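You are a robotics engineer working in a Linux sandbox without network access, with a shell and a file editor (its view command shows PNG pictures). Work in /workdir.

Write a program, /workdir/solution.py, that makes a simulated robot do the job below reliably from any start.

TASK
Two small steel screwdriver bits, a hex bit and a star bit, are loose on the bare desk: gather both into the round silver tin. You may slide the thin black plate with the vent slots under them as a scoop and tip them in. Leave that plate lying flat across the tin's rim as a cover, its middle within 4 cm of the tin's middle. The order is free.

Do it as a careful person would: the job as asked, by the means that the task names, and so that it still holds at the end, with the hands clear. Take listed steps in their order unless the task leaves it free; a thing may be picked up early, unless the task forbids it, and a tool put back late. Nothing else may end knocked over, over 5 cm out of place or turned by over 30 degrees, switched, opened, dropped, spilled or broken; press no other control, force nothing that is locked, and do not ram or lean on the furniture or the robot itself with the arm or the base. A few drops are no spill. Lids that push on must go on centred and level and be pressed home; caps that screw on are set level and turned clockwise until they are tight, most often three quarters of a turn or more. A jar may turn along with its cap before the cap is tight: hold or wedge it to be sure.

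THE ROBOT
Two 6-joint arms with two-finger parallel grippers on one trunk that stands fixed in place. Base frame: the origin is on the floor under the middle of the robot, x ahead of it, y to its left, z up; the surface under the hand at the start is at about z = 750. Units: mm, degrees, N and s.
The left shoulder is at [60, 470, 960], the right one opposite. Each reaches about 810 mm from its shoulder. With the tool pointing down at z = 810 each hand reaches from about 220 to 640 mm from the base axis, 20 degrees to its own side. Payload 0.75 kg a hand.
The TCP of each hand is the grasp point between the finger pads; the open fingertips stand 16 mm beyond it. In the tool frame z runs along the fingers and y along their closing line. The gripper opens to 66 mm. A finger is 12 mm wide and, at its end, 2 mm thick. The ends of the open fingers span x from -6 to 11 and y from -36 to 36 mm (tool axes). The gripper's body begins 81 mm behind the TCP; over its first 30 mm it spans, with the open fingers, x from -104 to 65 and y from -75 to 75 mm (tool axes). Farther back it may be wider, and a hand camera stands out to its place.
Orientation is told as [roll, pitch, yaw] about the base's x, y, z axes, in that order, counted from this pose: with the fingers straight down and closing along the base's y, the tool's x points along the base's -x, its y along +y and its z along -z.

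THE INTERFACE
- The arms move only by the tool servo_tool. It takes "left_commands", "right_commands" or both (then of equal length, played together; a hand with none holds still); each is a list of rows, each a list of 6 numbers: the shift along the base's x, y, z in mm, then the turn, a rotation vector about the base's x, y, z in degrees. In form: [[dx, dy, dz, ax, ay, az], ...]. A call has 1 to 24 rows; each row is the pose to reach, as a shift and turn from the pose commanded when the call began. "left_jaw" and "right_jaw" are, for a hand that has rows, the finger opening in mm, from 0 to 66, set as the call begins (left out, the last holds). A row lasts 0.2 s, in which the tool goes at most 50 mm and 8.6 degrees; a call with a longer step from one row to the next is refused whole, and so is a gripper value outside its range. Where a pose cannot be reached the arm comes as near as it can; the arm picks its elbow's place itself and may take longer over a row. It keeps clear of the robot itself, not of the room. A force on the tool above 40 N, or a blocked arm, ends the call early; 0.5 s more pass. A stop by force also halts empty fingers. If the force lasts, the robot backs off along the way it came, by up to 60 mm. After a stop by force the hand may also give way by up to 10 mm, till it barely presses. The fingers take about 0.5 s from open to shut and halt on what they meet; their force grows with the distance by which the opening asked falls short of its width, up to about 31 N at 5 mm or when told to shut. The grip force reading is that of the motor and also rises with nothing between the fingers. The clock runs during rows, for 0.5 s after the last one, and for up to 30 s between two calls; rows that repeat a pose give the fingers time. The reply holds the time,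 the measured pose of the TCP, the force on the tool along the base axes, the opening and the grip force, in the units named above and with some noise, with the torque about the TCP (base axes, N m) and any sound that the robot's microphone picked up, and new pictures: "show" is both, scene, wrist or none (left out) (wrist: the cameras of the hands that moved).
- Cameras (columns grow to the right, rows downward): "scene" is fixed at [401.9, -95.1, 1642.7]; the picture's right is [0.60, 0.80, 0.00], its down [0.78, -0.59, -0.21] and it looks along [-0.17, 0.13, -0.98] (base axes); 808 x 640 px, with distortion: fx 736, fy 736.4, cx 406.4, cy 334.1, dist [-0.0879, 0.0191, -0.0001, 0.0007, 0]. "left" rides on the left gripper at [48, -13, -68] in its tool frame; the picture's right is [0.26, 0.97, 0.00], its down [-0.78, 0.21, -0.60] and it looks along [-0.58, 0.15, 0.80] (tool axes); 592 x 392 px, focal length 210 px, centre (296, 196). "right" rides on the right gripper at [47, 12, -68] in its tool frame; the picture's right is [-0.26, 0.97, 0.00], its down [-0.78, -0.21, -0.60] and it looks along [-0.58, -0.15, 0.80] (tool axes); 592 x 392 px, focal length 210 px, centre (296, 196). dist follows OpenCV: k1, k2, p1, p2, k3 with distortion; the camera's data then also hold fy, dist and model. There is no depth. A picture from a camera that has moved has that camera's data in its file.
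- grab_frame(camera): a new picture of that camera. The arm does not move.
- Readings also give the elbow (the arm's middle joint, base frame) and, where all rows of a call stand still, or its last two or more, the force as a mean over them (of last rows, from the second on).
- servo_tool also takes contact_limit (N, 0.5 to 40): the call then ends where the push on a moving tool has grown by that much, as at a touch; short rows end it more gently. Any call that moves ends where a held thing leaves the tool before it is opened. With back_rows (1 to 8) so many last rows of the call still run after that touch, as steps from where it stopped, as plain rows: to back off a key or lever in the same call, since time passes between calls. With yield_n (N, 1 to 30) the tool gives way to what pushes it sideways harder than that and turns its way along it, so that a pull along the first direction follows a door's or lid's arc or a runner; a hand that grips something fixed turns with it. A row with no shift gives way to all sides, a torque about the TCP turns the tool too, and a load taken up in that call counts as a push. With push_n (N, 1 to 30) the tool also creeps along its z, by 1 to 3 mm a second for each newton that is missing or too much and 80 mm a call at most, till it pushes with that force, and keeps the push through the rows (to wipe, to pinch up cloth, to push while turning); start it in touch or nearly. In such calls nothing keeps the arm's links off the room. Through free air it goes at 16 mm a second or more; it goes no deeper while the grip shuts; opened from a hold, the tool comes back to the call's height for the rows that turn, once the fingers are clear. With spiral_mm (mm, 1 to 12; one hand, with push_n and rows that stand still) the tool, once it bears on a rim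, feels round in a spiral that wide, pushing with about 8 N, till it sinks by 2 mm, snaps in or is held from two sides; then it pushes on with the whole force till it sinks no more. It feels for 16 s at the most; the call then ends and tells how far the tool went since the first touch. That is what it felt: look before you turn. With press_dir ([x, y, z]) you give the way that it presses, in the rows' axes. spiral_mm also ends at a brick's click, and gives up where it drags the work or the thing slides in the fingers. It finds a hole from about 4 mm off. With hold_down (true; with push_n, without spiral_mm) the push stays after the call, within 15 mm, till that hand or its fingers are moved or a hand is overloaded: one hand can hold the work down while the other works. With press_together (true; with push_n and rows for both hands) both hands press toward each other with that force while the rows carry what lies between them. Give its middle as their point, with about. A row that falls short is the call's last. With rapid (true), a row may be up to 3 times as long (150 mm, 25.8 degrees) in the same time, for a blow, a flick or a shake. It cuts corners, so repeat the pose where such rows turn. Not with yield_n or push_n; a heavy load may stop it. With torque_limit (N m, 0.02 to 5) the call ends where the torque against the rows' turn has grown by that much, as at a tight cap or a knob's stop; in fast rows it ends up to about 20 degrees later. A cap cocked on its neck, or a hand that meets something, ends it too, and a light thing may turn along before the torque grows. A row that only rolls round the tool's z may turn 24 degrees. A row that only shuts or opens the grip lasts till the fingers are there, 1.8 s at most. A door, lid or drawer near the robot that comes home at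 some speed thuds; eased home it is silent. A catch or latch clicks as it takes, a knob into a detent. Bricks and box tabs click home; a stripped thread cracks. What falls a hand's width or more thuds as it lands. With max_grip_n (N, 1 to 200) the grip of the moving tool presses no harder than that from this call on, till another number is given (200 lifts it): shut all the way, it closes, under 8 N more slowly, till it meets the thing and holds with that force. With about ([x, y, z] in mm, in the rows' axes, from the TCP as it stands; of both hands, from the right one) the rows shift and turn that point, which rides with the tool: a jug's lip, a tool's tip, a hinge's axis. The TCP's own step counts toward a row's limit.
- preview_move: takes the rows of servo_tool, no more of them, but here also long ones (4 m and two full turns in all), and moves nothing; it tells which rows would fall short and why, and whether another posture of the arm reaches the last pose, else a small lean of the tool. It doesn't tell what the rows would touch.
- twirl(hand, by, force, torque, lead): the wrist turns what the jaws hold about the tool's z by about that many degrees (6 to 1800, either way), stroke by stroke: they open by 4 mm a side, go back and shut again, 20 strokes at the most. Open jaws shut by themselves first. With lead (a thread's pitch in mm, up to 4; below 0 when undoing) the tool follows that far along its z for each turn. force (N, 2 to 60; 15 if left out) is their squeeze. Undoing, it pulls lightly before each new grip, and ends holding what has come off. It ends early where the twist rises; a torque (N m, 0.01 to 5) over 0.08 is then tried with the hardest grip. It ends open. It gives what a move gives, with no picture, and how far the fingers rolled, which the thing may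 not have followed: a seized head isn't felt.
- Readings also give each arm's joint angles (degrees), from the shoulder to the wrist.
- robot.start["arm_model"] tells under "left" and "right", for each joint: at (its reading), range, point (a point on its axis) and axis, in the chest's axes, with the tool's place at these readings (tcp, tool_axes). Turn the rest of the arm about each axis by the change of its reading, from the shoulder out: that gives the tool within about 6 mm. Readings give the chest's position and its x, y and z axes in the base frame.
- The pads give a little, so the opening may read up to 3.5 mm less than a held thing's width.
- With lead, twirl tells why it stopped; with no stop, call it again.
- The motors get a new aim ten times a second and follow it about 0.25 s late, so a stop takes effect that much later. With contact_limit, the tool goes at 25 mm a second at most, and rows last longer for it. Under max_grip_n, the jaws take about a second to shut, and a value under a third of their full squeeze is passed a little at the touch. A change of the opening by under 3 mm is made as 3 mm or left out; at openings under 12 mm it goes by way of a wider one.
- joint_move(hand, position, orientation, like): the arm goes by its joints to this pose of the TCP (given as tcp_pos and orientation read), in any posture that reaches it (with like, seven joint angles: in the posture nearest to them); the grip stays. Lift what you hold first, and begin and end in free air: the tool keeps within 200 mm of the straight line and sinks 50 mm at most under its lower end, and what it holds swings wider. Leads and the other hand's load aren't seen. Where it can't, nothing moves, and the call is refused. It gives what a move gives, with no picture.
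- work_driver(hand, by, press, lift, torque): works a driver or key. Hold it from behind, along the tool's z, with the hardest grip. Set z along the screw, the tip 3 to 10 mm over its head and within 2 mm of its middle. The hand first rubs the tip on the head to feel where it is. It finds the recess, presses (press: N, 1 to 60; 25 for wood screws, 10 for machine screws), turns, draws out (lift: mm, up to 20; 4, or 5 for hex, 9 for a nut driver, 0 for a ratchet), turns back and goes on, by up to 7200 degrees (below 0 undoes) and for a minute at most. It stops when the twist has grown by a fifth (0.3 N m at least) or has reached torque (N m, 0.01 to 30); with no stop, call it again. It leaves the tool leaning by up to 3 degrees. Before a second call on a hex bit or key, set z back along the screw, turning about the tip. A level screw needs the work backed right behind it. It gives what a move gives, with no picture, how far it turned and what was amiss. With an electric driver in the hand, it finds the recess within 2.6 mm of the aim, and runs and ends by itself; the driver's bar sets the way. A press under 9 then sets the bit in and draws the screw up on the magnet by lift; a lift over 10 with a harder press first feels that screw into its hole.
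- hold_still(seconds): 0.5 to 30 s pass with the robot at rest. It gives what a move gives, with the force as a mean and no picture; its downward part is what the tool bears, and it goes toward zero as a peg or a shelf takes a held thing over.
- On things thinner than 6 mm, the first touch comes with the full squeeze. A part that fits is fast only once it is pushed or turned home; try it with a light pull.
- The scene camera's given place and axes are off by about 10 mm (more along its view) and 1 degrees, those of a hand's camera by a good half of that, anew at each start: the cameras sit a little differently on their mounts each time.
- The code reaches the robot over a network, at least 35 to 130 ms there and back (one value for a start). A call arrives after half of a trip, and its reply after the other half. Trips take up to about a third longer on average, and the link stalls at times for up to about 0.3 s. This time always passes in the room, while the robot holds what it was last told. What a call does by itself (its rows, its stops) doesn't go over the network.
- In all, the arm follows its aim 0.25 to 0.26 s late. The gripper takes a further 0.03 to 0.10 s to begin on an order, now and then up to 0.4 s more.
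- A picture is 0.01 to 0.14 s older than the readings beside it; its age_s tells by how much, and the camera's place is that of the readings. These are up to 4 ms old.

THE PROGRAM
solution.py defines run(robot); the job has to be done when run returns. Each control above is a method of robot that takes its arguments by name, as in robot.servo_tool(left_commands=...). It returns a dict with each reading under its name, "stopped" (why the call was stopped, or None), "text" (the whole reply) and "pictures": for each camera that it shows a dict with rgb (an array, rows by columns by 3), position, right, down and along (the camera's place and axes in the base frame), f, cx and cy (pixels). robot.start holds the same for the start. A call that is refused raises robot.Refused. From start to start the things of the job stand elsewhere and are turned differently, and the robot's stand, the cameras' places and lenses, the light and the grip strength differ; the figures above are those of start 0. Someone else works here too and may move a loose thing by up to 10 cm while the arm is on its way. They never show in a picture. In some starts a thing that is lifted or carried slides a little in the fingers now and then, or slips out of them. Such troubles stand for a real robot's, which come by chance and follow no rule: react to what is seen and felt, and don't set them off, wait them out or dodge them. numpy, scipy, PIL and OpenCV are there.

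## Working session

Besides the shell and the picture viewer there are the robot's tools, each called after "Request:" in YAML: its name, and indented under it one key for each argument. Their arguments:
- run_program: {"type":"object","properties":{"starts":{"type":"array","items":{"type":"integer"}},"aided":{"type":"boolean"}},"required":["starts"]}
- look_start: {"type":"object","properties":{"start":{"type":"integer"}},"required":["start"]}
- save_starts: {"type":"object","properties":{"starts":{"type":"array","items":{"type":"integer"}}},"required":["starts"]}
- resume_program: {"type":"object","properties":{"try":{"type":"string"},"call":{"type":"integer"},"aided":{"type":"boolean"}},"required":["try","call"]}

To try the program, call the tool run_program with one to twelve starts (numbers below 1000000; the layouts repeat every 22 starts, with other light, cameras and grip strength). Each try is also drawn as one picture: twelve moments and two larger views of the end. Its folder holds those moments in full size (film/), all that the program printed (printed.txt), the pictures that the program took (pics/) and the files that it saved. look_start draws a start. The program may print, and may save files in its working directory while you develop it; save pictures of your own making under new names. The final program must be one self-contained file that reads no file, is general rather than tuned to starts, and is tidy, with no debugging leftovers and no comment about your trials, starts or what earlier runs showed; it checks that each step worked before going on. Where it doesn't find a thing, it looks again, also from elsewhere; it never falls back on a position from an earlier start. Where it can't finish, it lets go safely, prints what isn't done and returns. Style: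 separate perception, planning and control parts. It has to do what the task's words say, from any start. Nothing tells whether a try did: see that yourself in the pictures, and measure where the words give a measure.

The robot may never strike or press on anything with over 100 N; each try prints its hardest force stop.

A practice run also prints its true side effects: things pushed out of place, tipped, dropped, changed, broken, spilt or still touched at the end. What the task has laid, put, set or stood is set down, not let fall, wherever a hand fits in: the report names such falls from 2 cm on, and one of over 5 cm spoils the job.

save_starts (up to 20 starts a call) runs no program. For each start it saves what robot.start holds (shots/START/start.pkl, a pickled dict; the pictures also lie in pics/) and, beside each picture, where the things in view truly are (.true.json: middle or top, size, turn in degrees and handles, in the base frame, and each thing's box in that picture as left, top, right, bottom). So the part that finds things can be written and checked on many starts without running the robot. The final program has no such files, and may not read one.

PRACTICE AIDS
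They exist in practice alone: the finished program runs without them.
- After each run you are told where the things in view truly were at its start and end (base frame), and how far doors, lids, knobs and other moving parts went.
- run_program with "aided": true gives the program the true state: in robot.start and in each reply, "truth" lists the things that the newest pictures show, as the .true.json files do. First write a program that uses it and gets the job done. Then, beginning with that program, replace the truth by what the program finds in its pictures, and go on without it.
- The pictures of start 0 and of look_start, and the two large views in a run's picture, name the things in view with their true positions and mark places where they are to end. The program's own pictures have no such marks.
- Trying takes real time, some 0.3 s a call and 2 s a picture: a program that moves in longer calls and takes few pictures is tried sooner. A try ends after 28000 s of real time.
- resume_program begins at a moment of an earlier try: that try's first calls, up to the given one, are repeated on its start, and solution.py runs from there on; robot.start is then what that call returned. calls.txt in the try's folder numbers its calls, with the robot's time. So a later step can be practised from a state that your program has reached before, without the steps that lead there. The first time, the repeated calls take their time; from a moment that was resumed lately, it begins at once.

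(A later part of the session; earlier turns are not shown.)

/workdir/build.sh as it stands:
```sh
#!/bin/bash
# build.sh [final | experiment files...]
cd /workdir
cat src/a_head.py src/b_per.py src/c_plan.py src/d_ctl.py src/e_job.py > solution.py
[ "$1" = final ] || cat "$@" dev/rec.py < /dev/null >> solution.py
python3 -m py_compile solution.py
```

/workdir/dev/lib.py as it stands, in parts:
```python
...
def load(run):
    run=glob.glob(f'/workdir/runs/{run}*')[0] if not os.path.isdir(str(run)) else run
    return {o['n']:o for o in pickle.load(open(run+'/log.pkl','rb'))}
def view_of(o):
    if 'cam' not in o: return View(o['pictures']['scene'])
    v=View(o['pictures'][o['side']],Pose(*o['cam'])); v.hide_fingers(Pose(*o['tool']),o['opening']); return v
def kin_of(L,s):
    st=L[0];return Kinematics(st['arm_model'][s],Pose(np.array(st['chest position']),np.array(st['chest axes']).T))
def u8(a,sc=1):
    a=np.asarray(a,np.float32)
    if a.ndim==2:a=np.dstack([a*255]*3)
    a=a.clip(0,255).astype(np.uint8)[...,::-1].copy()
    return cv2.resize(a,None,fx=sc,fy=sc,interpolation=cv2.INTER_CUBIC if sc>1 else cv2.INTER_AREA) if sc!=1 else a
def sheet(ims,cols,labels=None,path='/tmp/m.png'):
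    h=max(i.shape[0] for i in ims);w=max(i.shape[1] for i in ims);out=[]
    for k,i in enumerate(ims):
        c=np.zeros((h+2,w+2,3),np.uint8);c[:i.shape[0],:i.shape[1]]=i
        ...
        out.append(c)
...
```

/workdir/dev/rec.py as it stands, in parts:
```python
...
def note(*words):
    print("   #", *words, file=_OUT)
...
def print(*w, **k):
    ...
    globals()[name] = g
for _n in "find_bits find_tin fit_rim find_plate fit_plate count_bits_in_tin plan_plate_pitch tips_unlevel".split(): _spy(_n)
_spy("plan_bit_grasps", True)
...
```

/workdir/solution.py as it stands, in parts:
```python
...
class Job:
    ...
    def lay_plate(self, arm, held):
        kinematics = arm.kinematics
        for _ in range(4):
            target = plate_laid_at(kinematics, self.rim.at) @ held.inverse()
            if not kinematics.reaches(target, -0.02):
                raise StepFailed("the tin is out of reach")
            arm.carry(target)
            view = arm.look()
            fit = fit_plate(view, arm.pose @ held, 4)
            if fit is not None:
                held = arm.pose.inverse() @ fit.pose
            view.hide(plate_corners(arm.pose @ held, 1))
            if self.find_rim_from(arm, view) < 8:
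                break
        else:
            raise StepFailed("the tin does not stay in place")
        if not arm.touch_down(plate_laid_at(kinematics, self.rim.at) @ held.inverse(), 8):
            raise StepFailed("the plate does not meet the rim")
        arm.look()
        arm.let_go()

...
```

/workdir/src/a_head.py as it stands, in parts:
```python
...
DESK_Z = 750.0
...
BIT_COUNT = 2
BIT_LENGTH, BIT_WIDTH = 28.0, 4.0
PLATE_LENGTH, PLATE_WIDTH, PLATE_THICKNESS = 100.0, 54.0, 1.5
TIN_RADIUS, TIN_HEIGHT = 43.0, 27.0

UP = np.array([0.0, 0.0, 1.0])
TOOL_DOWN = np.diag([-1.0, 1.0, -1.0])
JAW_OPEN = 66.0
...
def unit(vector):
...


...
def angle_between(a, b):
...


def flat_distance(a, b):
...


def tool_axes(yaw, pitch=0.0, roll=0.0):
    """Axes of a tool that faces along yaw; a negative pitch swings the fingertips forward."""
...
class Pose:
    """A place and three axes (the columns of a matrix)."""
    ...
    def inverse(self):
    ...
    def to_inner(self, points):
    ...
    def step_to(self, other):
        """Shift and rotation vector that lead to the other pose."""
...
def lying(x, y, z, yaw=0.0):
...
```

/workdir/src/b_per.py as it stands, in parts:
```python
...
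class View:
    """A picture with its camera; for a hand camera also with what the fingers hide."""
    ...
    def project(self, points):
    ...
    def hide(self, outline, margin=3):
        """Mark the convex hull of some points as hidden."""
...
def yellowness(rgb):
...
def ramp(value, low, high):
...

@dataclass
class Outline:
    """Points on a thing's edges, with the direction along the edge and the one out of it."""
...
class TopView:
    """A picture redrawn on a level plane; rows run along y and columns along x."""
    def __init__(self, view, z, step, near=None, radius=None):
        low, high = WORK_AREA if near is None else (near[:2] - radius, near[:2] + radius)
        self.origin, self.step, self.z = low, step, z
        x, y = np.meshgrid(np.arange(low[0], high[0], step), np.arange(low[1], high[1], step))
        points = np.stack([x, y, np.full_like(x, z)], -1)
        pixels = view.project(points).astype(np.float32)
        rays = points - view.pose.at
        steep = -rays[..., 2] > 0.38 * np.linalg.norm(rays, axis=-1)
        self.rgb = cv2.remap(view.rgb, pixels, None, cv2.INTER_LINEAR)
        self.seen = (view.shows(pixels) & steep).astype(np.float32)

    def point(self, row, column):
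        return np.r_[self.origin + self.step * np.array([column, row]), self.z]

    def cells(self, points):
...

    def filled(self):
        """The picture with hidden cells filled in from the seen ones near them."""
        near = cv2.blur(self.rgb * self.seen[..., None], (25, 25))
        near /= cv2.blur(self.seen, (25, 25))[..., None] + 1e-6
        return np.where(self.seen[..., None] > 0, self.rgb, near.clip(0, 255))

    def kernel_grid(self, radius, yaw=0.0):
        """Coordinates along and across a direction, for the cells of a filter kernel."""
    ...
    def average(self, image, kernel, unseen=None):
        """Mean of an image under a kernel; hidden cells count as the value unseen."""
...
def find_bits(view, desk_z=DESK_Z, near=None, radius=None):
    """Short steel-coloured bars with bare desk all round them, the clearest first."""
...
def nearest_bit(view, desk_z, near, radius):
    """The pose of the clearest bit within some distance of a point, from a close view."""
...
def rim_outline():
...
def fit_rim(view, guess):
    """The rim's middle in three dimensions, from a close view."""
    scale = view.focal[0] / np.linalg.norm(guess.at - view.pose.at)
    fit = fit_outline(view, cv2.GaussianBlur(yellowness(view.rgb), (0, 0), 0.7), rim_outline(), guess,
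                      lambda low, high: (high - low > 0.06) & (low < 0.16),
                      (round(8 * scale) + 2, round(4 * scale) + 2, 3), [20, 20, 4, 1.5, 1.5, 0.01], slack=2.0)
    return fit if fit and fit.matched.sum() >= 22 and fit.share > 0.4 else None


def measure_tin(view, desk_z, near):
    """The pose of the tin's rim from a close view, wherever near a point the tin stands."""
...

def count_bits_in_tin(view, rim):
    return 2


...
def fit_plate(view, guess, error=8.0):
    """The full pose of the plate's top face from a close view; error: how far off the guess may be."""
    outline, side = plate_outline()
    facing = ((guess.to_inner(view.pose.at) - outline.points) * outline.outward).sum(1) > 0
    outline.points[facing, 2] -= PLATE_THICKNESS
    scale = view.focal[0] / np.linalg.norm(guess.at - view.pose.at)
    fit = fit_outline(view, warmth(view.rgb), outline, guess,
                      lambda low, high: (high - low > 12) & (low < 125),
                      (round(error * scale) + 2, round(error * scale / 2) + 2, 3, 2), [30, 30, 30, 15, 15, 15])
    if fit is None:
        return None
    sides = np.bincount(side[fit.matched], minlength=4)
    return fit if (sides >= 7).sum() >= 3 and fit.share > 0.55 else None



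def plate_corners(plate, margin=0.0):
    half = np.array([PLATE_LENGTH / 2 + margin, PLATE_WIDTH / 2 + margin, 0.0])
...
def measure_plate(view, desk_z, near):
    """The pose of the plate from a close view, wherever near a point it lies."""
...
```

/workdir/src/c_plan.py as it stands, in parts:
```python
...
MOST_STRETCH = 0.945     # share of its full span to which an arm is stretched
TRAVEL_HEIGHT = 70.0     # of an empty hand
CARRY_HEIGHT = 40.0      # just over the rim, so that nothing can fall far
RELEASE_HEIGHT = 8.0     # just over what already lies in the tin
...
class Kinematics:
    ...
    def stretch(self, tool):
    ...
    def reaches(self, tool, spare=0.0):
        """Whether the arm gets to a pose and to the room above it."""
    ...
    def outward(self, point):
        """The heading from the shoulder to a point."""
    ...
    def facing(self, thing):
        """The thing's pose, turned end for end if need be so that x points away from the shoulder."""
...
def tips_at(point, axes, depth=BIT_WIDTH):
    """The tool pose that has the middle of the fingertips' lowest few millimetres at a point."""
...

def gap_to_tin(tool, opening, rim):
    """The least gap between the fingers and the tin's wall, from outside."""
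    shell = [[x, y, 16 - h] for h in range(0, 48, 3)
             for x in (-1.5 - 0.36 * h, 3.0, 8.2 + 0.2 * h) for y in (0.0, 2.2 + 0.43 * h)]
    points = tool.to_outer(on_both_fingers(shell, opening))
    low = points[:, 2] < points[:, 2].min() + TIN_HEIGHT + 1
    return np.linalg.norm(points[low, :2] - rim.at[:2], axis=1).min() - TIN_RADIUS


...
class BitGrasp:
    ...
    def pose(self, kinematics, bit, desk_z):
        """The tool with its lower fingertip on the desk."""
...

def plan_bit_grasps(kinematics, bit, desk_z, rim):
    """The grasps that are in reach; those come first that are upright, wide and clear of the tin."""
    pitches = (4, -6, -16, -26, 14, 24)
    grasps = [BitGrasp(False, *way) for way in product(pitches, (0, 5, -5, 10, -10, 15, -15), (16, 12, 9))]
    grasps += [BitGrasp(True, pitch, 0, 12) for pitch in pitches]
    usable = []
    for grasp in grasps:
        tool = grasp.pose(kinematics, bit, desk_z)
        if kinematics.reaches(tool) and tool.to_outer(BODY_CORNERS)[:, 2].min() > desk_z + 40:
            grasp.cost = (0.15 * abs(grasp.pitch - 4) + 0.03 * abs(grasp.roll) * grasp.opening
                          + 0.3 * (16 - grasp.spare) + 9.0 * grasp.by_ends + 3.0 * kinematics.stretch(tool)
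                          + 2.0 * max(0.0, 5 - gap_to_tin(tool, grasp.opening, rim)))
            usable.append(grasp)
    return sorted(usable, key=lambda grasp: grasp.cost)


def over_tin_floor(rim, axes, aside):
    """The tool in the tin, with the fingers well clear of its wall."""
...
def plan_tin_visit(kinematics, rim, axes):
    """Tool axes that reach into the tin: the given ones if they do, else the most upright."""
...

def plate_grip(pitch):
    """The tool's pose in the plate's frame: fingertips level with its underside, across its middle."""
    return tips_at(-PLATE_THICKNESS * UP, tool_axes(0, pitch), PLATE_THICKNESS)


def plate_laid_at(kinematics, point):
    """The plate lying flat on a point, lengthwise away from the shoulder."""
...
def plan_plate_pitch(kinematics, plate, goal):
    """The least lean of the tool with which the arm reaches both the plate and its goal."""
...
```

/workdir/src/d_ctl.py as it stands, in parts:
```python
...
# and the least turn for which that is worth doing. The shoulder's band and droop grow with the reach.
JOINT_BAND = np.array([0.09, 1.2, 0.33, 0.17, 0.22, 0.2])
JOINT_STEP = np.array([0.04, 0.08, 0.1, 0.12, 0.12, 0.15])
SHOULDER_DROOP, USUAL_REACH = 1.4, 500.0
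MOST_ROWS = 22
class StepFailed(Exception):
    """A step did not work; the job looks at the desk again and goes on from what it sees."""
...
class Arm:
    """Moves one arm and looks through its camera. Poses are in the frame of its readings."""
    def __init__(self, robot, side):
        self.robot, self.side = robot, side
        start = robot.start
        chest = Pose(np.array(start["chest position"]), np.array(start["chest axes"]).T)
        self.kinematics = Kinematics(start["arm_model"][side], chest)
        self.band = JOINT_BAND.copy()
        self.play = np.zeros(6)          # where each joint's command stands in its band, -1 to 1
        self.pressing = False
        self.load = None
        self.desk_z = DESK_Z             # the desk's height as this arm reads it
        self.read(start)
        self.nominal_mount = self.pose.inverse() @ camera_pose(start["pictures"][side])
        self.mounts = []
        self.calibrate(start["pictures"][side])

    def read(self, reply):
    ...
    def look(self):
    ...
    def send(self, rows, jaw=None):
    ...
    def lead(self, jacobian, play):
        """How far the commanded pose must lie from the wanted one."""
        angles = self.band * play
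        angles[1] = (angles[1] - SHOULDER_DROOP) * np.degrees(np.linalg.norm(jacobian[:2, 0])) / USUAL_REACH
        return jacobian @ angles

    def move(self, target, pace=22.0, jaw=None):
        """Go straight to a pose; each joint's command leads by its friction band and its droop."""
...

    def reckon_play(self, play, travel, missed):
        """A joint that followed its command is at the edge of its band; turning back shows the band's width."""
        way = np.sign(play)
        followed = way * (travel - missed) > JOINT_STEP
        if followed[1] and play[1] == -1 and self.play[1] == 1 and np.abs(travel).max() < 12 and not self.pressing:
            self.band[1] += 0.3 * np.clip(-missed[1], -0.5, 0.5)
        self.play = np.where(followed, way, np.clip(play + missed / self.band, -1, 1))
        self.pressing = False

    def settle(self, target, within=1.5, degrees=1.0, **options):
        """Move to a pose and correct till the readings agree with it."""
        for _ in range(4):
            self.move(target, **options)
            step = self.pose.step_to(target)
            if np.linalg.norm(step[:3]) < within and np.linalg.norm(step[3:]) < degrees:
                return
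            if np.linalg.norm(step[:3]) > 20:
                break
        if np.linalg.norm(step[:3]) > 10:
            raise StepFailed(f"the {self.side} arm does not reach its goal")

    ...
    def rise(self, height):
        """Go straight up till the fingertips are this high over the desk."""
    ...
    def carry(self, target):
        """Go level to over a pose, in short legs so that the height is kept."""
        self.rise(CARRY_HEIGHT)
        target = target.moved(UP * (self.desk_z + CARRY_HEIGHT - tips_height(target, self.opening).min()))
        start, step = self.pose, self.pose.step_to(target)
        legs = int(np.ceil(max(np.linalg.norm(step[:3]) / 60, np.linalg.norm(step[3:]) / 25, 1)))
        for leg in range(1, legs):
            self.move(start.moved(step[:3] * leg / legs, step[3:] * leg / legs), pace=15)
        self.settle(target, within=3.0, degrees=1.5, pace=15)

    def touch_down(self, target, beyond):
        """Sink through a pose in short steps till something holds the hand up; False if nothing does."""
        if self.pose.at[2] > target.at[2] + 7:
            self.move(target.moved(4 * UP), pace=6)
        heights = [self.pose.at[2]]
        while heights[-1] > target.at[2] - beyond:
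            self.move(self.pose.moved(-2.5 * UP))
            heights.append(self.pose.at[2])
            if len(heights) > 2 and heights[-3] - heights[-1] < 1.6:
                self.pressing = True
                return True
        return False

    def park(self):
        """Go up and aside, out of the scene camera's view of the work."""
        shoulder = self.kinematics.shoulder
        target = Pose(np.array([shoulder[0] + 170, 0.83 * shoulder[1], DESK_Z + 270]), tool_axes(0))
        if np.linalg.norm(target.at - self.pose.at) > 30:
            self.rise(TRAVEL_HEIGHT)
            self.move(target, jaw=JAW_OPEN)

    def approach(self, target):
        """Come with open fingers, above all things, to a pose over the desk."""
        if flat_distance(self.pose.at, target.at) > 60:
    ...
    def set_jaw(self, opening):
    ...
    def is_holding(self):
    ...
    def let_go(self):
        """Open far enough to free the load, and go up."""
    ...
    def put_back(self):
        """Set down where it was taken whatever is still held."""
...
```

View /tmp/m.png

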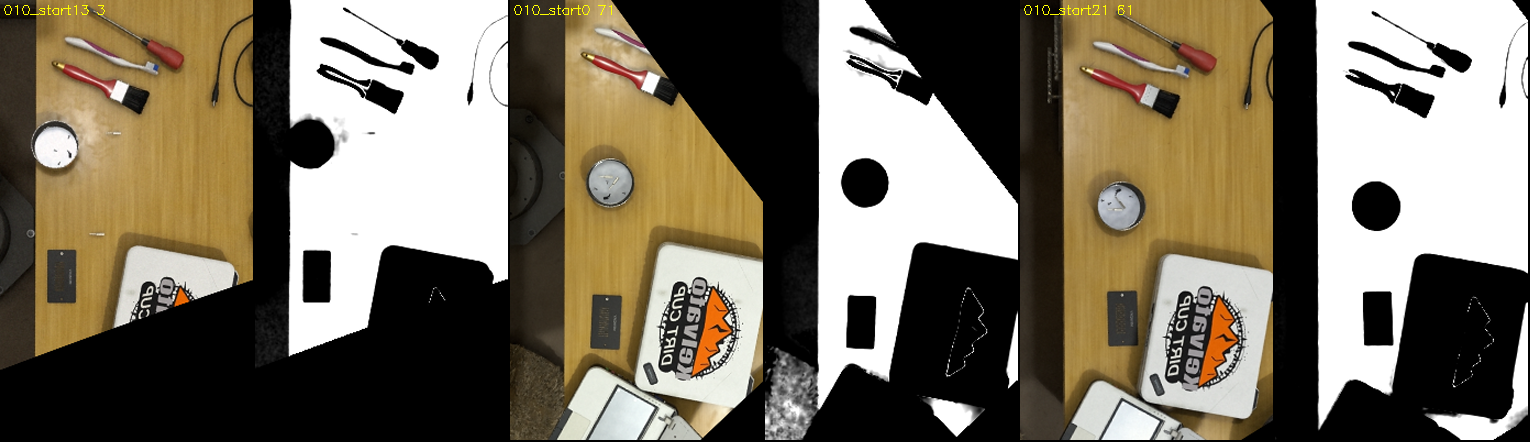

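```bash
cd /workdir && cp -r src src_ctx2 && python3 - <<'E'
import re
def sub(path, old, new):
    s=open(path).read(); assert s.count(old)==1,(path,old,s.count(old)); open(path,'w').write(s.replace(old,new))
A,B,C,D='src/a_head.py','src/b_per.py','src/c_plan.py','src/d_ctl.py'
sub(A,'TIN_RADIUS, TIN_HEIGHT = 43.0, 27.0\n','TIN_RADIUS, TIN_HEIGHT = 43.0, 27.0\nCLUTTER_HEIGHT = 35.0    # taken for all other things near the work\n')
sub(B,'''    def point(self, row, column):
        return np.r_[self.origin + self.step * np.array([column, row]), self.z]
''','''    def point(self, row, column):
        return self.points[row, column]
''')
sub(B,'''        self.origin, self.step, self.z = low, step, z
''','''        self.origin, self.step = low, step
''')
sub(B,'''        points = np.stack([x, y, np.full_like(x, z)], -1)
        pixels = view.project(points).astype(np.float32)
        rays = points - view.pose.at
''','''        self.points = np.stack([x, y, np.full_like(x, z)], -1)
        pixels = view.project(self.points).astype(np.float32)
        rays = self.points - view.pose.at
''')
sub(B,'''    def filled(self):''','''    def distances(self, point):
        return np.linalg.norm(self.points[..., :2] - point[:2], axis=-1)

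    def filled(self):''')
sub(B,'''def count_bits_in_tin(view, rim):
    return 2
''','''def tin_has_left(view, rim):
    """Whether bare desk shows through what can be seen of the tin's opening."""
    top = TopView(view, rim.at[2], 1.0, rim.at, TIN_RADIUS)
    opening = (top.distances(rim.at) < TIN_RADIUS - 2) & (top.seen > 0)
    return top.wood()[opening].sum() > 0.3 * opening.sum() + 20


def count_bits_in_tin(view, rim):
    """The number of bars of a bit's size that are warmer in tone than the tin's floor."""
    top = TopView(view, rim.at[2] - TIN_HEIGHT + 3, 0.5, rim.at, TIN_RADIUS)
    floor = cv2.medianBlur(top.filled().astype(np.uint8), 31).astype(np.float32)
    tint = np.clip((yellowness(top.rgb) - yellowness(floor)) / 0.03, -1, 1)
    contrast = ramp(np.abs(np.log((top.rgb.sum(-1) + 30) / (floor.sum(-1) + 30))), 0.0, 0.2)
    steel = 0.6 * tint + 0.4 * contrast
    on_floor = top.distances(rim.at) < TIN_RADIUS - 9

    def bar_score(yaw):
        along, across = top.kernel_grid(16, yaw)
        thirds = []
        for middle in (-8, 0, 8):
            left, core, right = (top.average(steel, (np.abs(along - middle) < 4.5) & (np.abs(across - aside) < 1.1), 0.0)
                                 for aside in (-4, 0, 4))
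            thirds.append(core - (left + right) / 2)
        return on_floor * (0.6 * np.min(thirds, axis=0) + 0.4 * np.mean(thirds, axis=0))

    yaws = np.arange(0, 180, 7.5)
    for count in range(BIT_COUNT):
        scores = np.array([bar_score(yaw) for yaw in yaws])
        turned, row, column = np.unravel_index(np.argmax(scores), scores.shape)
        if scores.max() < 0.42:
            return count
        local = np.abs(lying(*top.point(row, column), yaws[turned]).to_inner(top.points))
        steel[(local[..., 0] < BIT_LENGTH / 2 + 4) & (local[..., 1] < BIT_WIDTH / 2 + 1)] = 0.2
    return BIT_COUNT
''')
sub(B,'''    return fit if fit and fit.matched.sum() >= 22 and fit.share > 0.4 else None
''','''    if fit is None or abs(fit.pose.at[2] - guess.at[2]) > 15 or angle_between(fit.pose.axes[:, 2], UP) > 9:
        return None
    return fit if fit.matched.sum() >= 30 and fit.share > 0.4 else None
''')
sub(B,'''share > 0.55 else None



''','''share > 0.55 else None


''')
s=open(B).read().rstrip()+'''


# ---- What stands in the fingers' way -------------------------------------------------

def walls(feet, heights):
    """Points at the foot, middle and top of upright walls."""
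    return np.concatenate([feet + share * np.reshape(heights, (-1, 1)) * UP for share in (0.0, 0.5, 1.0)])


def tin_wall(rim):
    return walls(rim.at + rim_outline().points - TIN_HEIGHT * UP, TIN_HEIGHT)


def find_obstacles(view, desk_z, near, rim, plate):
    """Points on the sides of the things round a place, but for the plate; the desk's edge has no height."""
    top = TopView(view, desk_z, 2.0, near, 130)
    small, large = np.ones((3, 3)), np.ones((5, 5))
    wood = top.wood() * top.seen
    solid = cv2.morphologyEx((wood < 0.2).astype(np.uint8), cv2.MORPH_OPEN, large) > 0
    border = solid & (cv2.dilate(wood, large) > 0.85) & (cv2.erode(top.seen, large) > 0)
    border &= top.distances(rim.at) > TIN_RADIUS + 20
    if plate is not None:
        local = np.abs(plate.to_inner(top.points))
        border &= (local[..., 0] > PLATE_LENGTH / 2 + 5) | (local[..., 1] > PLATE_WIDTH / 2 + 5)
    behind_bare_desk = np.maximum.accumulate(cv2.erode(wood, small), axis=1) > 0.85
    return np.r_[walls(top.points[border], CLUTTER_HEIGHT * behind_bare_desk[border]), tin_wall(rim)]


'''
open(B,'w').write(s)

# planning
s=open(C).read()
a=s.index('def gap_to_tin'); b=s.index('@dataclass\nclass BitGrasp')
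s=s[:a]+'''def finger_gap(tool, opening, obstacles):
    """The least gap between the tapering fingers and some points; below 0 where they would meet."""
    x, y, z = tool.to_inner(obstacles).T
    back = np.maximum(16 - z, 0)
    return np.max([np.abs(y) - opening / 2 - 2.2 - 0.48 * back, x - 8.2 - 0.2 * back, -x - 1.5 - 0.36 * back,
                   z - 16], axis=0).min()


'''+s[b:]
open(C,'w').write(s)
sub(C,'def plan_bit_grasps(kinematics, bit, desk_z, rim):','def plan_bit_grasps(kinematics, bit, desk_z, obstacles):')
sub(C,'upright, wide and clear of the tin.','upright, wide and clear of all else.')
sub(C,'2.0 * max(0.0, 5 - gap_to_tin(tool, grasp.opening, rim)))','2.0 * max(0.0, 4 - finger_gap(tool, grasp.opening, obstacles)))')
sub(C,'CARRY_HEIGHT = 40.0 ','CARRY_HEIGHT = 43.0 ')
s=open(C).read().rstrip()+'''


def plan_plate_shift(kinematics, plate, grip, obstacles):
    """The shortest slide on the desk that gives both fingers room beside the plate; None if none is needed."""
    if finger_gap(plate @ grip, JAW_OPEN, obstacles) > 1:
        return None
    costs = {}
    for x, y in product(range(-60, 61, 5), repeat=2):
        moved = plate.moved([x, y, 0])
        if kinematics.reaches(moved @ grip):
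            room = (np.abs(moved.to_inner(obstacles)[:, :2]) - [PLATE_LENGTH / 2, PLATE_WIDTH / 2]).max(1).min()
            lack = max(0.0, 9 - finger_gap(moved @ grip, JAW_OPEN, obstacles)) + 2 * max(0.0, 5 - room)
            costs[x, y] = np.hypot(x, y) + 6 * lack
    best = min(costs, key=costs.get, default=(0, 0))
    return np.array([*best, 0.0]) if any(best) else None


def covers(plate, rim):
    """Whether the plate lies flat on the rim, near its middle."""
    return (flat_distance(plate.at, rim.at) < 15 and angle_between(plate.axes[:, 2], UP) < 8
            and plate.at[2] > rim.at[2] - TIN_HEIGHT / 4)


'''
open(C,'w').write(s)

# control
sub(D,'[0.09, 1.2, 0.33, 0.17, 0.22, 0.2]','[0.09, 1.1, 0.36, 0.17, 0.22, 0.2]')
sub(D,'SHOULDER_DROOP, USUAL_REACH = 1.4, 500.0','SHOULDER_DROOP, USUAL_REACH = 1.7, 500.0')
sub(D,'        self.band = JOINT_BAND.copy()\n','')
sub(D,'        self.pressing = False\n        self.load = None\n','        self.load = None\n')
sub(D,'angles = self.band * play','angles = JOINT_BAND * play')
s=open(D).read()
a=s.index('    def reckon_play'); b=s.index('    def settle')
s=s[:a]+'''    def reckon_play(self, play, travel, missed):
        """A joint that followed its command is at the edge of its band; one that fell short may be within it."""
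        followed = (np.abs(play) == 1) & (play * (travel - missed) > JOINT_STEP)
        self.play = np.where(followed, play, np.clip(play + missed / JOINT_BAND, -1, 1))

'''+s[b:]
open(D,'w').write(s)
sub(D,'''        legs = int(np.ceil(max(np.linalg.norm(step[:3]) / 60, np.linalg.norm(step[3:]) / 25, 1)))
        for leg in range(1, legs):
            self.move(start.moved(step[:3] * leg / legs, step[3:] * leg / legs), pace=15)
''','''        leg = 1 / max(np.linalg.norm(step[:3]) / 60, np.linalg.norm(step[3:]) / 25, 1e-3)
        for share in np.arange(leg / 4, 1 - leg / 4, leg):
            self.move(start.moved(step[:3] * share, step[3:] * share), pace=15)
''')
sub(D,'''                self.pressing = True
                return True
        return False
''','''                return True
        return False

    def ease(self):
        """Take back the part of the command with which touch_down presses."""
        self.send(np.tile([0, 0, 4.0, 0, 0, 0], (2, 1)))

    def slide(self, shift):
        """Move sideways, bearing down on what the fingertips rest on."""
        start, legs = self.pose, int(np.ceil(np.linalg.norm(shift) / 8))
        for leg in range(1, legs + 1):
            self.move(start.moved(shift * leg / legs - (0.5 if leg > 1 else 2.0) * UP), pace=4)
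''')
E
cat > src/e_job.py <<'E'


# ======================================================================================
# The job
# ======================================================================================

MOST_TRIES = 12          # for the bits, and again for the plate
LOOK_HEIGHT = 55.0
SEARCH_PLACES = [(x, y) for y in (-60, -190, 60, 190) for x in (380, 500)]


class Job:
    def __init__(self, robot):
        self.robot = robot
        self.arms = [Arm(robot, side) for side in ("left", "right")]
        self.rim = None                  # of the tin, as last seen
        self.ruled_out = []              # places where a close look showed no bit
        self.released = 0                # bits let go inside the tin
        self.counted = 0                 # bits last seen inside the tin
        self.misses = 0                  # grasps of a bit that have failed in a row
        self.slides = 0                  # times that the plate was slid into the open
        self.roll_trim = 0.0             # of the tool on the plate, after a finger rode over its edge

    # ---- Finding things

    def clear_for(self, arm):
        for other in self.arms:
            if other is not arm:
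                other.park()
        return arm

    def overview(self):
        self.clear_for(None)
        return View(self.robot.grab_frame(camera="scene")["pictures"]["scene"])

    def hand_views(self):
        """Views from the hands over all parts of the desk."""
        for x, y in SEARCH_PLACES:
            arm = self.clear_for(self.arms[y < 0])
            arm.approach(Pose(np.array([x, y, DESK_Z + 130]), tool_axes(0)))
            yield arm.look()

    def search(self, find, overview, name):
        found = find(overview) or next(filter(None, map(find, self.hand_views())), None)
        if found is None:
            raise StepFailed(f"the {name} is nowhere to be seen")
        return found.pose

    def loose_bit(self, view):
        """The likeliest bit on the desk that no close look has ruled out."""
        bits = [bit for bit in find_bits(view) if flat_distance(bit.pose.at, self.rim.at) > TIN_RADIUS
                and all(flat_distance(bit.pose.at, place) > 12 for place in self.ruled_out)]
        return max(bits, key=lambda bit: bit.score / (1 + (flat_distance(bit.pose.at, self.rim.at) / 250) ** 2),
                   default=None)

    def follow_rim(self, arm, view):
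        """Measure the tin from over it; gives how far it is from where it was expected."""
        rim = measure_tin(view, arm.desk_z, self.rim.at)
        if rim is None:
            raise StepFailed("the tin is not where it was seen")
        shift, self.rim = flat_distance(rim.at, self.rim.at), rim
        return shift

    def inspect_tin(self, arm):
        """Look into the tin with an empty hand: measure it and count the bits in it."""
        for _ in range(3):
            arm.approach(plan_tin_look(arm.kinematics, self.rim))
            view = arm.look()
            if self.follow_rim(arm, view) < 30:
                self.counted = count_bits_in_tin(view, self.rim)
                return
        raise StepFailed("the tin does not stay in place")

    # ---- The bits

    def gather_bits(self):
        """One step toward having all bits in the tin; True once they are."""
        overview = self.overview()
        self.rim = self.search(find_tin, overview, "tin")
        bit = self.loose_bit(overview)
        if bit is None:
            self.inspect_tin(self.clear_for(self.arms[self.rim.at[1] < 0]))
            if max(self.released, self.counted) >= BIT_COUNT:
                return True
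            bit = next(filter(None, map(self.loose_bit, self.hand_views())), None)
        if bit is None:
            self.ruled_out.clear()
            raise StepFailed("a bit is nowhere to be seen")
        arm = self.choose_arm_for_bit(bit.pose)
        self.pick_bit(arm, bit.pose)
        self.put_bit_in_tin(arm)
        self.inspect_tin(arm)
        return min(self.released, self.counted) >= BIT_COUNT

    def choose_arm_for_bit(self, bit):
        costs = {}
        for arm in self.arms:
            grasps = plan_bit_grasps(arm.kinematics, bit, arm.desk_z, tin_wall(self.rim))
            if grasps and plan_tin_visit(arm.kinematics, self.rim, tool_axes(0)) is not None:
                costs[arm] = grasps[0].cost
        if not costs:
            self.ruled_out.append(bit.at)
            raise StepFailed("no arm reaches both the bit and the tin")
        return self.clear_for(min(costs, key=costs.get))

    def choose_grasp(self, arm, bit, obstacles):
        """The best grasp; after a miss, another good one."""
        grasps = plan_bit_grasps(arm.kinematics, bit, arm.desk_z, obstacles)
        if not grasps:
            raise StepFailed("the bit is out of reach")
        return grasps[self.misses % len(grasps)]

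    def pick_bit(self, arm, guess):
        kinematics = arm.kinematics
        grasp = self.choose_grasp(arm, guess, tin_wall(self.rim))
        arm.approach(grasp.pose(kinematics, guess, arm.desk_z).moved(LOOK_HEIGHT * UP))
        view = arm.look()
        bit = nearest_bit(view, arm.desk_z, guess.at, 45)
        if bit is None:
            self.ruled_out.append(guess.at)
            raise StepFailed("no bit lies where one was seen")
        rim = self.rim.moved((bit.at - guess.at) * [1, 1, 0])
        rim = measure_tin(view, arm.desk_z, rim.at) or rim
        plate = measure_plate(view, arm.desk_z, bit.at)
        grasp = self.choose_grasp(arm, bit, find_obstacles(view, arm.desk_z, bit.at, rim, plate))
        for height in (24, 11):
            arm.settle(grasp.pose(kinematics, bit, arm.desk_z).moved(height * UP), within=2.0, pace=12,
                       jaw=grasp.opening)
            bit = nearest_bit(arm.look(), arm.desk_z, bit.at, 12)
            if bit is None:
                raise StepFailed("the bit is no longer where it was")
        self.misses += 1
        if not arm.touch_down(grasp.pose(kinematics, bit, arm.desk_z), 12) or arm.height() > 8:
            raise StepFailed("the fingers did not come down on the desk")
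        desk_z = arm.desk_z + arm.height()
        if not arm.grip(grasp.width):
            raise StepFailed("the fingers missed the bit")
        arm.desk_z, self.misses = desk_z, 0
        self.rim = lying(*rim.at[:2], desk_z + TIN_HEIGHT)

    def put_bit_in_tin(self, arm):
        aside = 0 if arm.load.width > BIT_WIDTH else 10 * (-1) ** self.released
        for _ in range(4):
            axes = plan_tin_visit(arm.kinematics, self.rim, arm.pose.axes)
            if axes is None:
                raise StepFailed("the tin is out of reach")
            arm.carry(over_tin_floor(self.rim, axes, aside))
            if self.follow_rim(arm, arm.look()) < 8:
                break
        else:
            raise StepFailed("the tin does not stay in place")
        arm.settle(over_tin_floor(self.rim, axes, aside), within=3.0, degrees=2.0, pace=8)
        if not arm.is_holding():
            raise StepFailed("the bit has slipped out")
        arm.let_go()
        self.released += 1

    # ---- The plate

    def cover_tin(self):
        """One try at laying the plate on the tin; True once it is seen lying there."""
        overview = self.overview()
        guess = self.search(find_plate, overview, "plate")
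        tin_in_sight = flat_distance(guess.at, self.rim.at) > TIN_RADIUS + PLATE_WIDTH / 4
        if tin_in_sight:
            self.rim = self.search(find_tin, overview, "tin")
        arm, grip = self.choose_arm_for_plate(guess)
        if tin_in_sight:
            self.inspect_tin(arm)
        arm.approach((arm.kinematics.facing(guess) @ grip).moved(LOOK_HEIGHT * UP))
        view = arm.look()
        plate = measure_plate(view, arm.desk_z, guess.at)
        if plate is None or flat_distance(plate.at, guess.at) > 45:
            raise StepFailed("the plate is not where it was seen")
        plate = arm.kinematics.facing(plate)
        if covers(plate, self.rim):
            return True
        if plate.at[2] < arm.desk_z + TIN_HEIGHT / 3:
            plate = self.make_room(arm, view, plate, grip)
        self.lay_plate(arm, self.pick_plate(arm, plate, grip))
        plate = measure_plate(arm.look(), arm.desk_z, self.rim.at)
        if plate is None or not covers(plate, self.rim):
            raise StepFailed("the plate is not seen flat on the rim")
        return True

    def choose_arm_for_plate(self, plate):
        pitches = {arm: plan_plate_pitch(arm.kinematics, plate, self.rim.at) for arm in self.arms}
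        able = [arm for arm in self.arms if pitches[arm] is not None]
        if not able:
            raise StepFailed("no arm reaches both the plate and the tin")
        arm = max(able, key=pitches.get)
        return self.clear_for(arm), plate_grip(pitches[arm])

    def follow_plate(self, arm, plate, error=4.0):
        fit = fit_plate(arm.look(), plate, error)
        if fit is None:
            raise StepFailed("the plate is no longer where it was")
        return fit.pose

    def make_room(self, arm, view, plate, grip):
        """Where the fingers have no room beside the plate, slide it into the open with their tips."""
        obstacles = find_obstacles(view, arm.desk_z, plate.at, self.rim, plate)
        shift = plan_plate_shift(arm.kinematics, plate, grip, obstacles)
        if shift is None or self.slides >= 3:
            return plate
        arm.settle((plate @ grip).moved(20 * UP), within=3.0, pace=12, jaw=16)
        plate = self.follow_plate(arm, plate)
        if not arm.touch_down((plate @ grip).moved(PLATE_THICKNESS * UP), 6):
            raise StepFailed("the fingertips do not meet the plate")
        self.slides += 1
        arm.slide(shift)
        arm.rise(LOOK_HEIGHT)
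        arm.set_jaw(JAW_OPEN)
        view = arm.look()
        plate = measure_plate(view, arm.desk_z, plate.at + shift)
        if plate is None:
            raise StepFailed("the plate is not where it was slid")
        return self.make_room(arm, view, arm.kinematics.facing(plate), grip)

    def pick_plate(self, arm, plate, grip):
        """Pinch the plate's long edges with both fingertips level; gives its pose in the hand."""
        grip = grip.moved(np.zeros(3), [self.roll_trim, 0, 0])
        arm.settle((plate @ grip).moved(20 * UP), within=2.0, degrees=0.6, pace=12)
        for _ in range(4):
            plate = self.follow_plate(arm, plate)
            arm.settle((plate @ grip).moved(6 * UP), within=1.5, degrees=0.4, pace=12)
            plate = self.follow_plate(arm, plate)
            arm.touch_down(plate @ grip, 5)
            plate = self.follow_plate(arm, plate)
            error = grip.step_to(plate.inverse() @ arm.pose)
            note("grip error", error)
            if abs(error[1]) < 4.5 and error[2] < 0.8 and abs(error[3]) < 0.5:
                break
            arm.move(arm.pose.moved(12 * UP))
        else:
            raise StepFailed("the fingertips do not come level beside the plate")
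        if not arm.grip(PLATE_WIDTH):
            pushed = plate.to_inner(self.follow_plate(arm, plate).at)[1]
            self.roll_trim -= 0.6 * np.sign(pushed)
            raise StepFailed("the fingers missed the plate's edges")
        return arm.pose.inverse() @ self.follow_plate(arm, plate)

    def lay_plate(self, arm, held):
        laid = plate_laid_at(arm.kinematics, self.rim.at)
        if not arm.kinematics.reaches(laid @ held.inverse(), -0.02):
            raise StepFailed("the tin is out of reach")
        arm.carry(laid @ held.inverse())
        view = arm.look()
        fit = fit_plate(view, arm.pose @ held)
        if fit is not None:
            held = arm.pose.inverse() @ fit.pose
        view.hide(plate_corners(arm.pose @ held, 1))
        if tin_has_left(view, self.rim):
            raise StepFailed("the tin is no longer where it was")
        if not arm.touch_down(laid @ held.inverse(), 10):
            raise StepFailed("the plate does not meet the rim")
        arm.ease()
        arm.let_go()

    # ---- The whole

    def persist(self, step):
        """Repeat a step till it reports success; after a mishap, free the hands and start it afresh."""
        for _ in range(MOST_TRIES):
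            try:
                if step():
                    return True
            except (StepFailed, self.robot.Refused) as mishap:
                print(f"Trying again: {mishap}.")
                self.free_hands()
        return False

    def free_hands(self):
        for arm in self.arms:
            for _ in range(3):
                try:
                    arm.put_back()
                    arm.rise(TRAVEL_HEIGHT)
                    break
                except (StepFailed, self.robot.Refused) as mishap:
                    print(f"While letting go: {mishap}.")

    def run(self):
        if not self.persist(self.gather_bits):
            print("Not done: not both bits are in the tin.")
        if self.rim is None or not self.persist(self.cover_tin):
            print("Not done: the plate does not cover the tin.")
        self.persist(self.overview)


def run(robot):
    Job(robot).run()
E
python3 - <<'E'
p='/workdir/src/c_plan.py'; s=open(p).read()
s=s.replace('''def plate_grip(pitch):''','''def plan_tin_look(kinematics, rim):
    """A pose from which the hand camera sees the whole floor of the tin."""
    for pitch in range(0, -41, -5):
        axes = tool_axes(kinematics.outward(rim.at), pitch)
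        tool = tips_at(rim.at + 30 * unit(-axes[:, 0] * [1, 1, 0]) + (TRAVEL_HEIGHT - TIN_HEIGHT) * UP, axes)
        if kinematics.stretch(tool) < MOST_STRETCH:
            break
    return tool


def plate_grip(pitch):''')
open(p,'w').write(s)
E
sed -i 's/"find_bits find_tin fit_rim find_plate fit_plate count_bits_in_tin plan_plate_pitch tips_unlevel"/"find_bits find_tin fit_rim find_plate fit_plate count_bits_in_tin plan_plate_pitch plan_plate_shift tin_has_left covers"/' dev/rec.py
./build.sh
cat > /tmp/a.py <<'E'
exec(open('/workdir/dev/lib.py').read())
for r in ['010_start13','010_start0','010_start21']:
    L=load(r)
    for n,o in L.items():
        sp=[s for s in o.get('spy',[]) if s[0]=='count_bits_in_tin']
        if sp:
            t0=time.time();print(r,n,count_bits_in_tin(view_of(o),Pose(*sp[0][2][0])),round(time.time()-t0,2))
# wood share
for r,n,rim in [('010_start13',84,[336,-100,776]),('010_start13',193,[338,-101,776]),('010_start0',113,[382,-40,777]),('010_start21',86,[398.9,-8.3,778.9])]:
    o=load(r)[n]; v=view_of(o)
    g=[s for s in o['spy'] if s[0]=='fit_plate'][0][2][0]
    f=fit_plate(v,Pose(*g)); v.hide(plate_corners(f.pose,1))
    out=[]
    for d in [(0,0),(4,0),(-4,0),(0,4),(0,-4),(10,0),(-10,0),(20,0),(-20,0),(0,10),(0,-10),(0,20),(0,-20),(0,40)]:
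        p=np.array(rim,float)+f.pose.axes@np.array([*d,0.])
        top = TopView(v, p[2], 1.0, p, TIN_RADIUS); op=(top.distances(p) < TIN_RADIUS - 2) & (top.seen > 0)
        out.append(f'{d}:{top.wood()[op].sum():.0f}/{op.sum()}')
    print(r,n,*out)
# obstacles
ims=[];lab=[]
for r in ['010_start13','010_start0','010_start21']:
    L=load(r); k=0
    for n,o in L.items():
        if 'cam' not in o: continue
        names=[s[0] for s in o.get('spy',[])]
        if 'find_plate' in names or ('find_bits' in names and 'find_tin' in names):
            v=view_of(o); near=np.r_[o['tool'][0][:2],o['desk_z']]
            rim={'010_start13':[338,-103,777],'010_start0':[385,-38,777],'010_start21':[398,-12,778]}[r]
            pl=measure_plate(v,o['desk_z'],near); ob=find_obstacles(v,o['desk_z'],near,lying(*rim),pl)
            top=TopView(v,o['desk_z'],1.0,near,130); im=u8(top.rgb*(0.4+0.6*top.seen[...,None]))
            for p in ob:
                c=top.cells(p); cv2.circle(im,(int(c[0]),int(c[1])),1,(0,0,255) if p[2]>o['desk_z']+5 else (0,255,0),-1)
            sh=''
            if 'find_plate' in names and pl is not None:
                K=kin_of(L,o['side']); t0=time.time(); pl=K.facing(pl); sh=f'{finger_gap(pl@plate_grip(-20),66,ob):.0f} {plan_plate_shift(K,pl,plate_grip(-20),ob)}'
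            ims.append(im); lab.append(f'{r[9:]} {n} {sh}')
sheet(ims,5,lab)
E
python3 /tmp/a.py
```

```text
010_start13 28 1 0.61
010_start13 58 2 0.61
010_start0 34 1 0.57
010_start0 59 2 0.59
010_start21 24 1 0.58
010_start21 50 2 0.58
010_start13 84 (0, 0):0/232 (4, 0):0/206 (-4, 0):0/254 (0, 4):25/161 (0, -4):7/397 (10, 0):1/160 (-10, 0):65/360 (20, 0):0/79 (-20, 0):199/487 (0, 10):235/280 (0, -10):10/676 (0, 20):685/731 (0, -20):27/1195 (0, 40):1772/1818Traceback (most recent call last):
  File "/tmp/a.py", line 12, in <module>
    f=fit_plate(v,Pose(*g)); v.hide(plate_corners(f.pose,1))
                                                  ^^^^^^
AttributeError: 'NoneType' object has no attribute 'pose'
```

View /tmp/m.png

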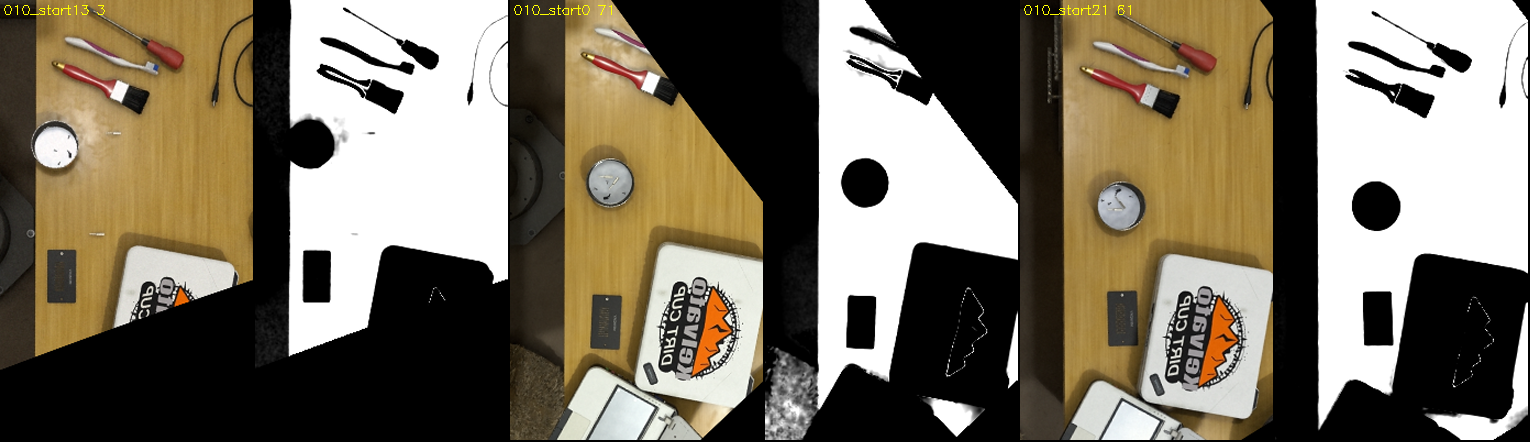

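```bash
cd /workdir && python3 - <<'E'
def sub(path, old, new):
    s=open(path).read(); assert s.count(old)==1,(path,old,s.count(old)); open(path,'w').write(s.replace(old,new))
sub('src/e_job.py','fit = fit_plate(view, arm.pose @ held)','fit = fit_plate(view, arm.pose @ held, 4)')
sub('src/e_job.py','''        if tin_has_left(view, self.rim):
''','''        if not self.doubted and tin_has_left(view, self.rim):
            self.doubted = True
''')
sub('src/e_job.py','''        self.roll_trim = 0.0 ''','''        self.doubted = False             # the glimpse of the tin past the held plate is heeded only once
        self.roll_trim = 0.0 ''')
sub('src/b_per.py','> 0.3 * opening.sum() + 20','> 0.5 * opening.sum() + 20')
s=open('/tmp/a.py').read()
s=s[:s.index('for r in')]+s[s.index('# obstacles'):]
open('/tmp/a.py','w').write(s)
E
./build.sh; python3 /tmp/a.py
```

```text
(no output)
```

View /tmp/m.png

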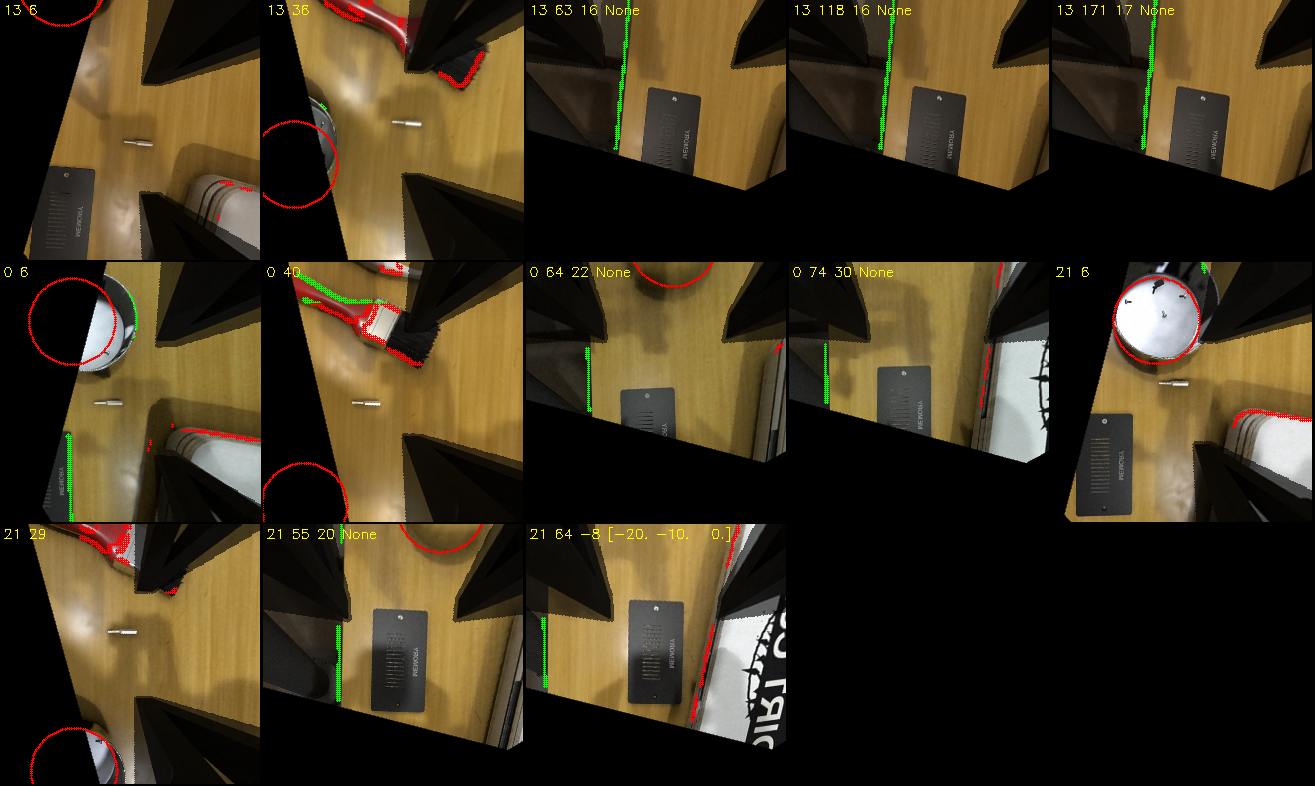

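```bash
cd /workdir && cat > /tmp/b.py <<'E'
exec(open('/workdir/dev/lib.py').read())
ims=[];lab=[]
for r,n in [('010_start13',6),('010_start0',6),('010_start0',74),('010_start21',6),('010_start21',64)]:
    o=load(r)[n]; v=view_of(o); near=np.r_[o['tool'][0][:2],o['desk_z']]
    top=TopView(v,o['desk_z'],1.0,near,130)
    y=yellowness(cv2.GaussianBlur(top.rgb,(0,0),1)); w=(top.wood()*top.seen)>0.9; m=np.median(y[w])
    ims.append(np.vstack([u8(top.rgb),cv2.applyColorMap((np.clip(y/m/1.25,0,1)*255).astype(np.uint8),cv2.COLORMAP_JET),u8((y/m<0.72)*top.seen)])); lab.append(f'{m:.2f}')
sheet(ims,5,lab)
E
python3 /tmp/b.py
```

```text
(no output)
```

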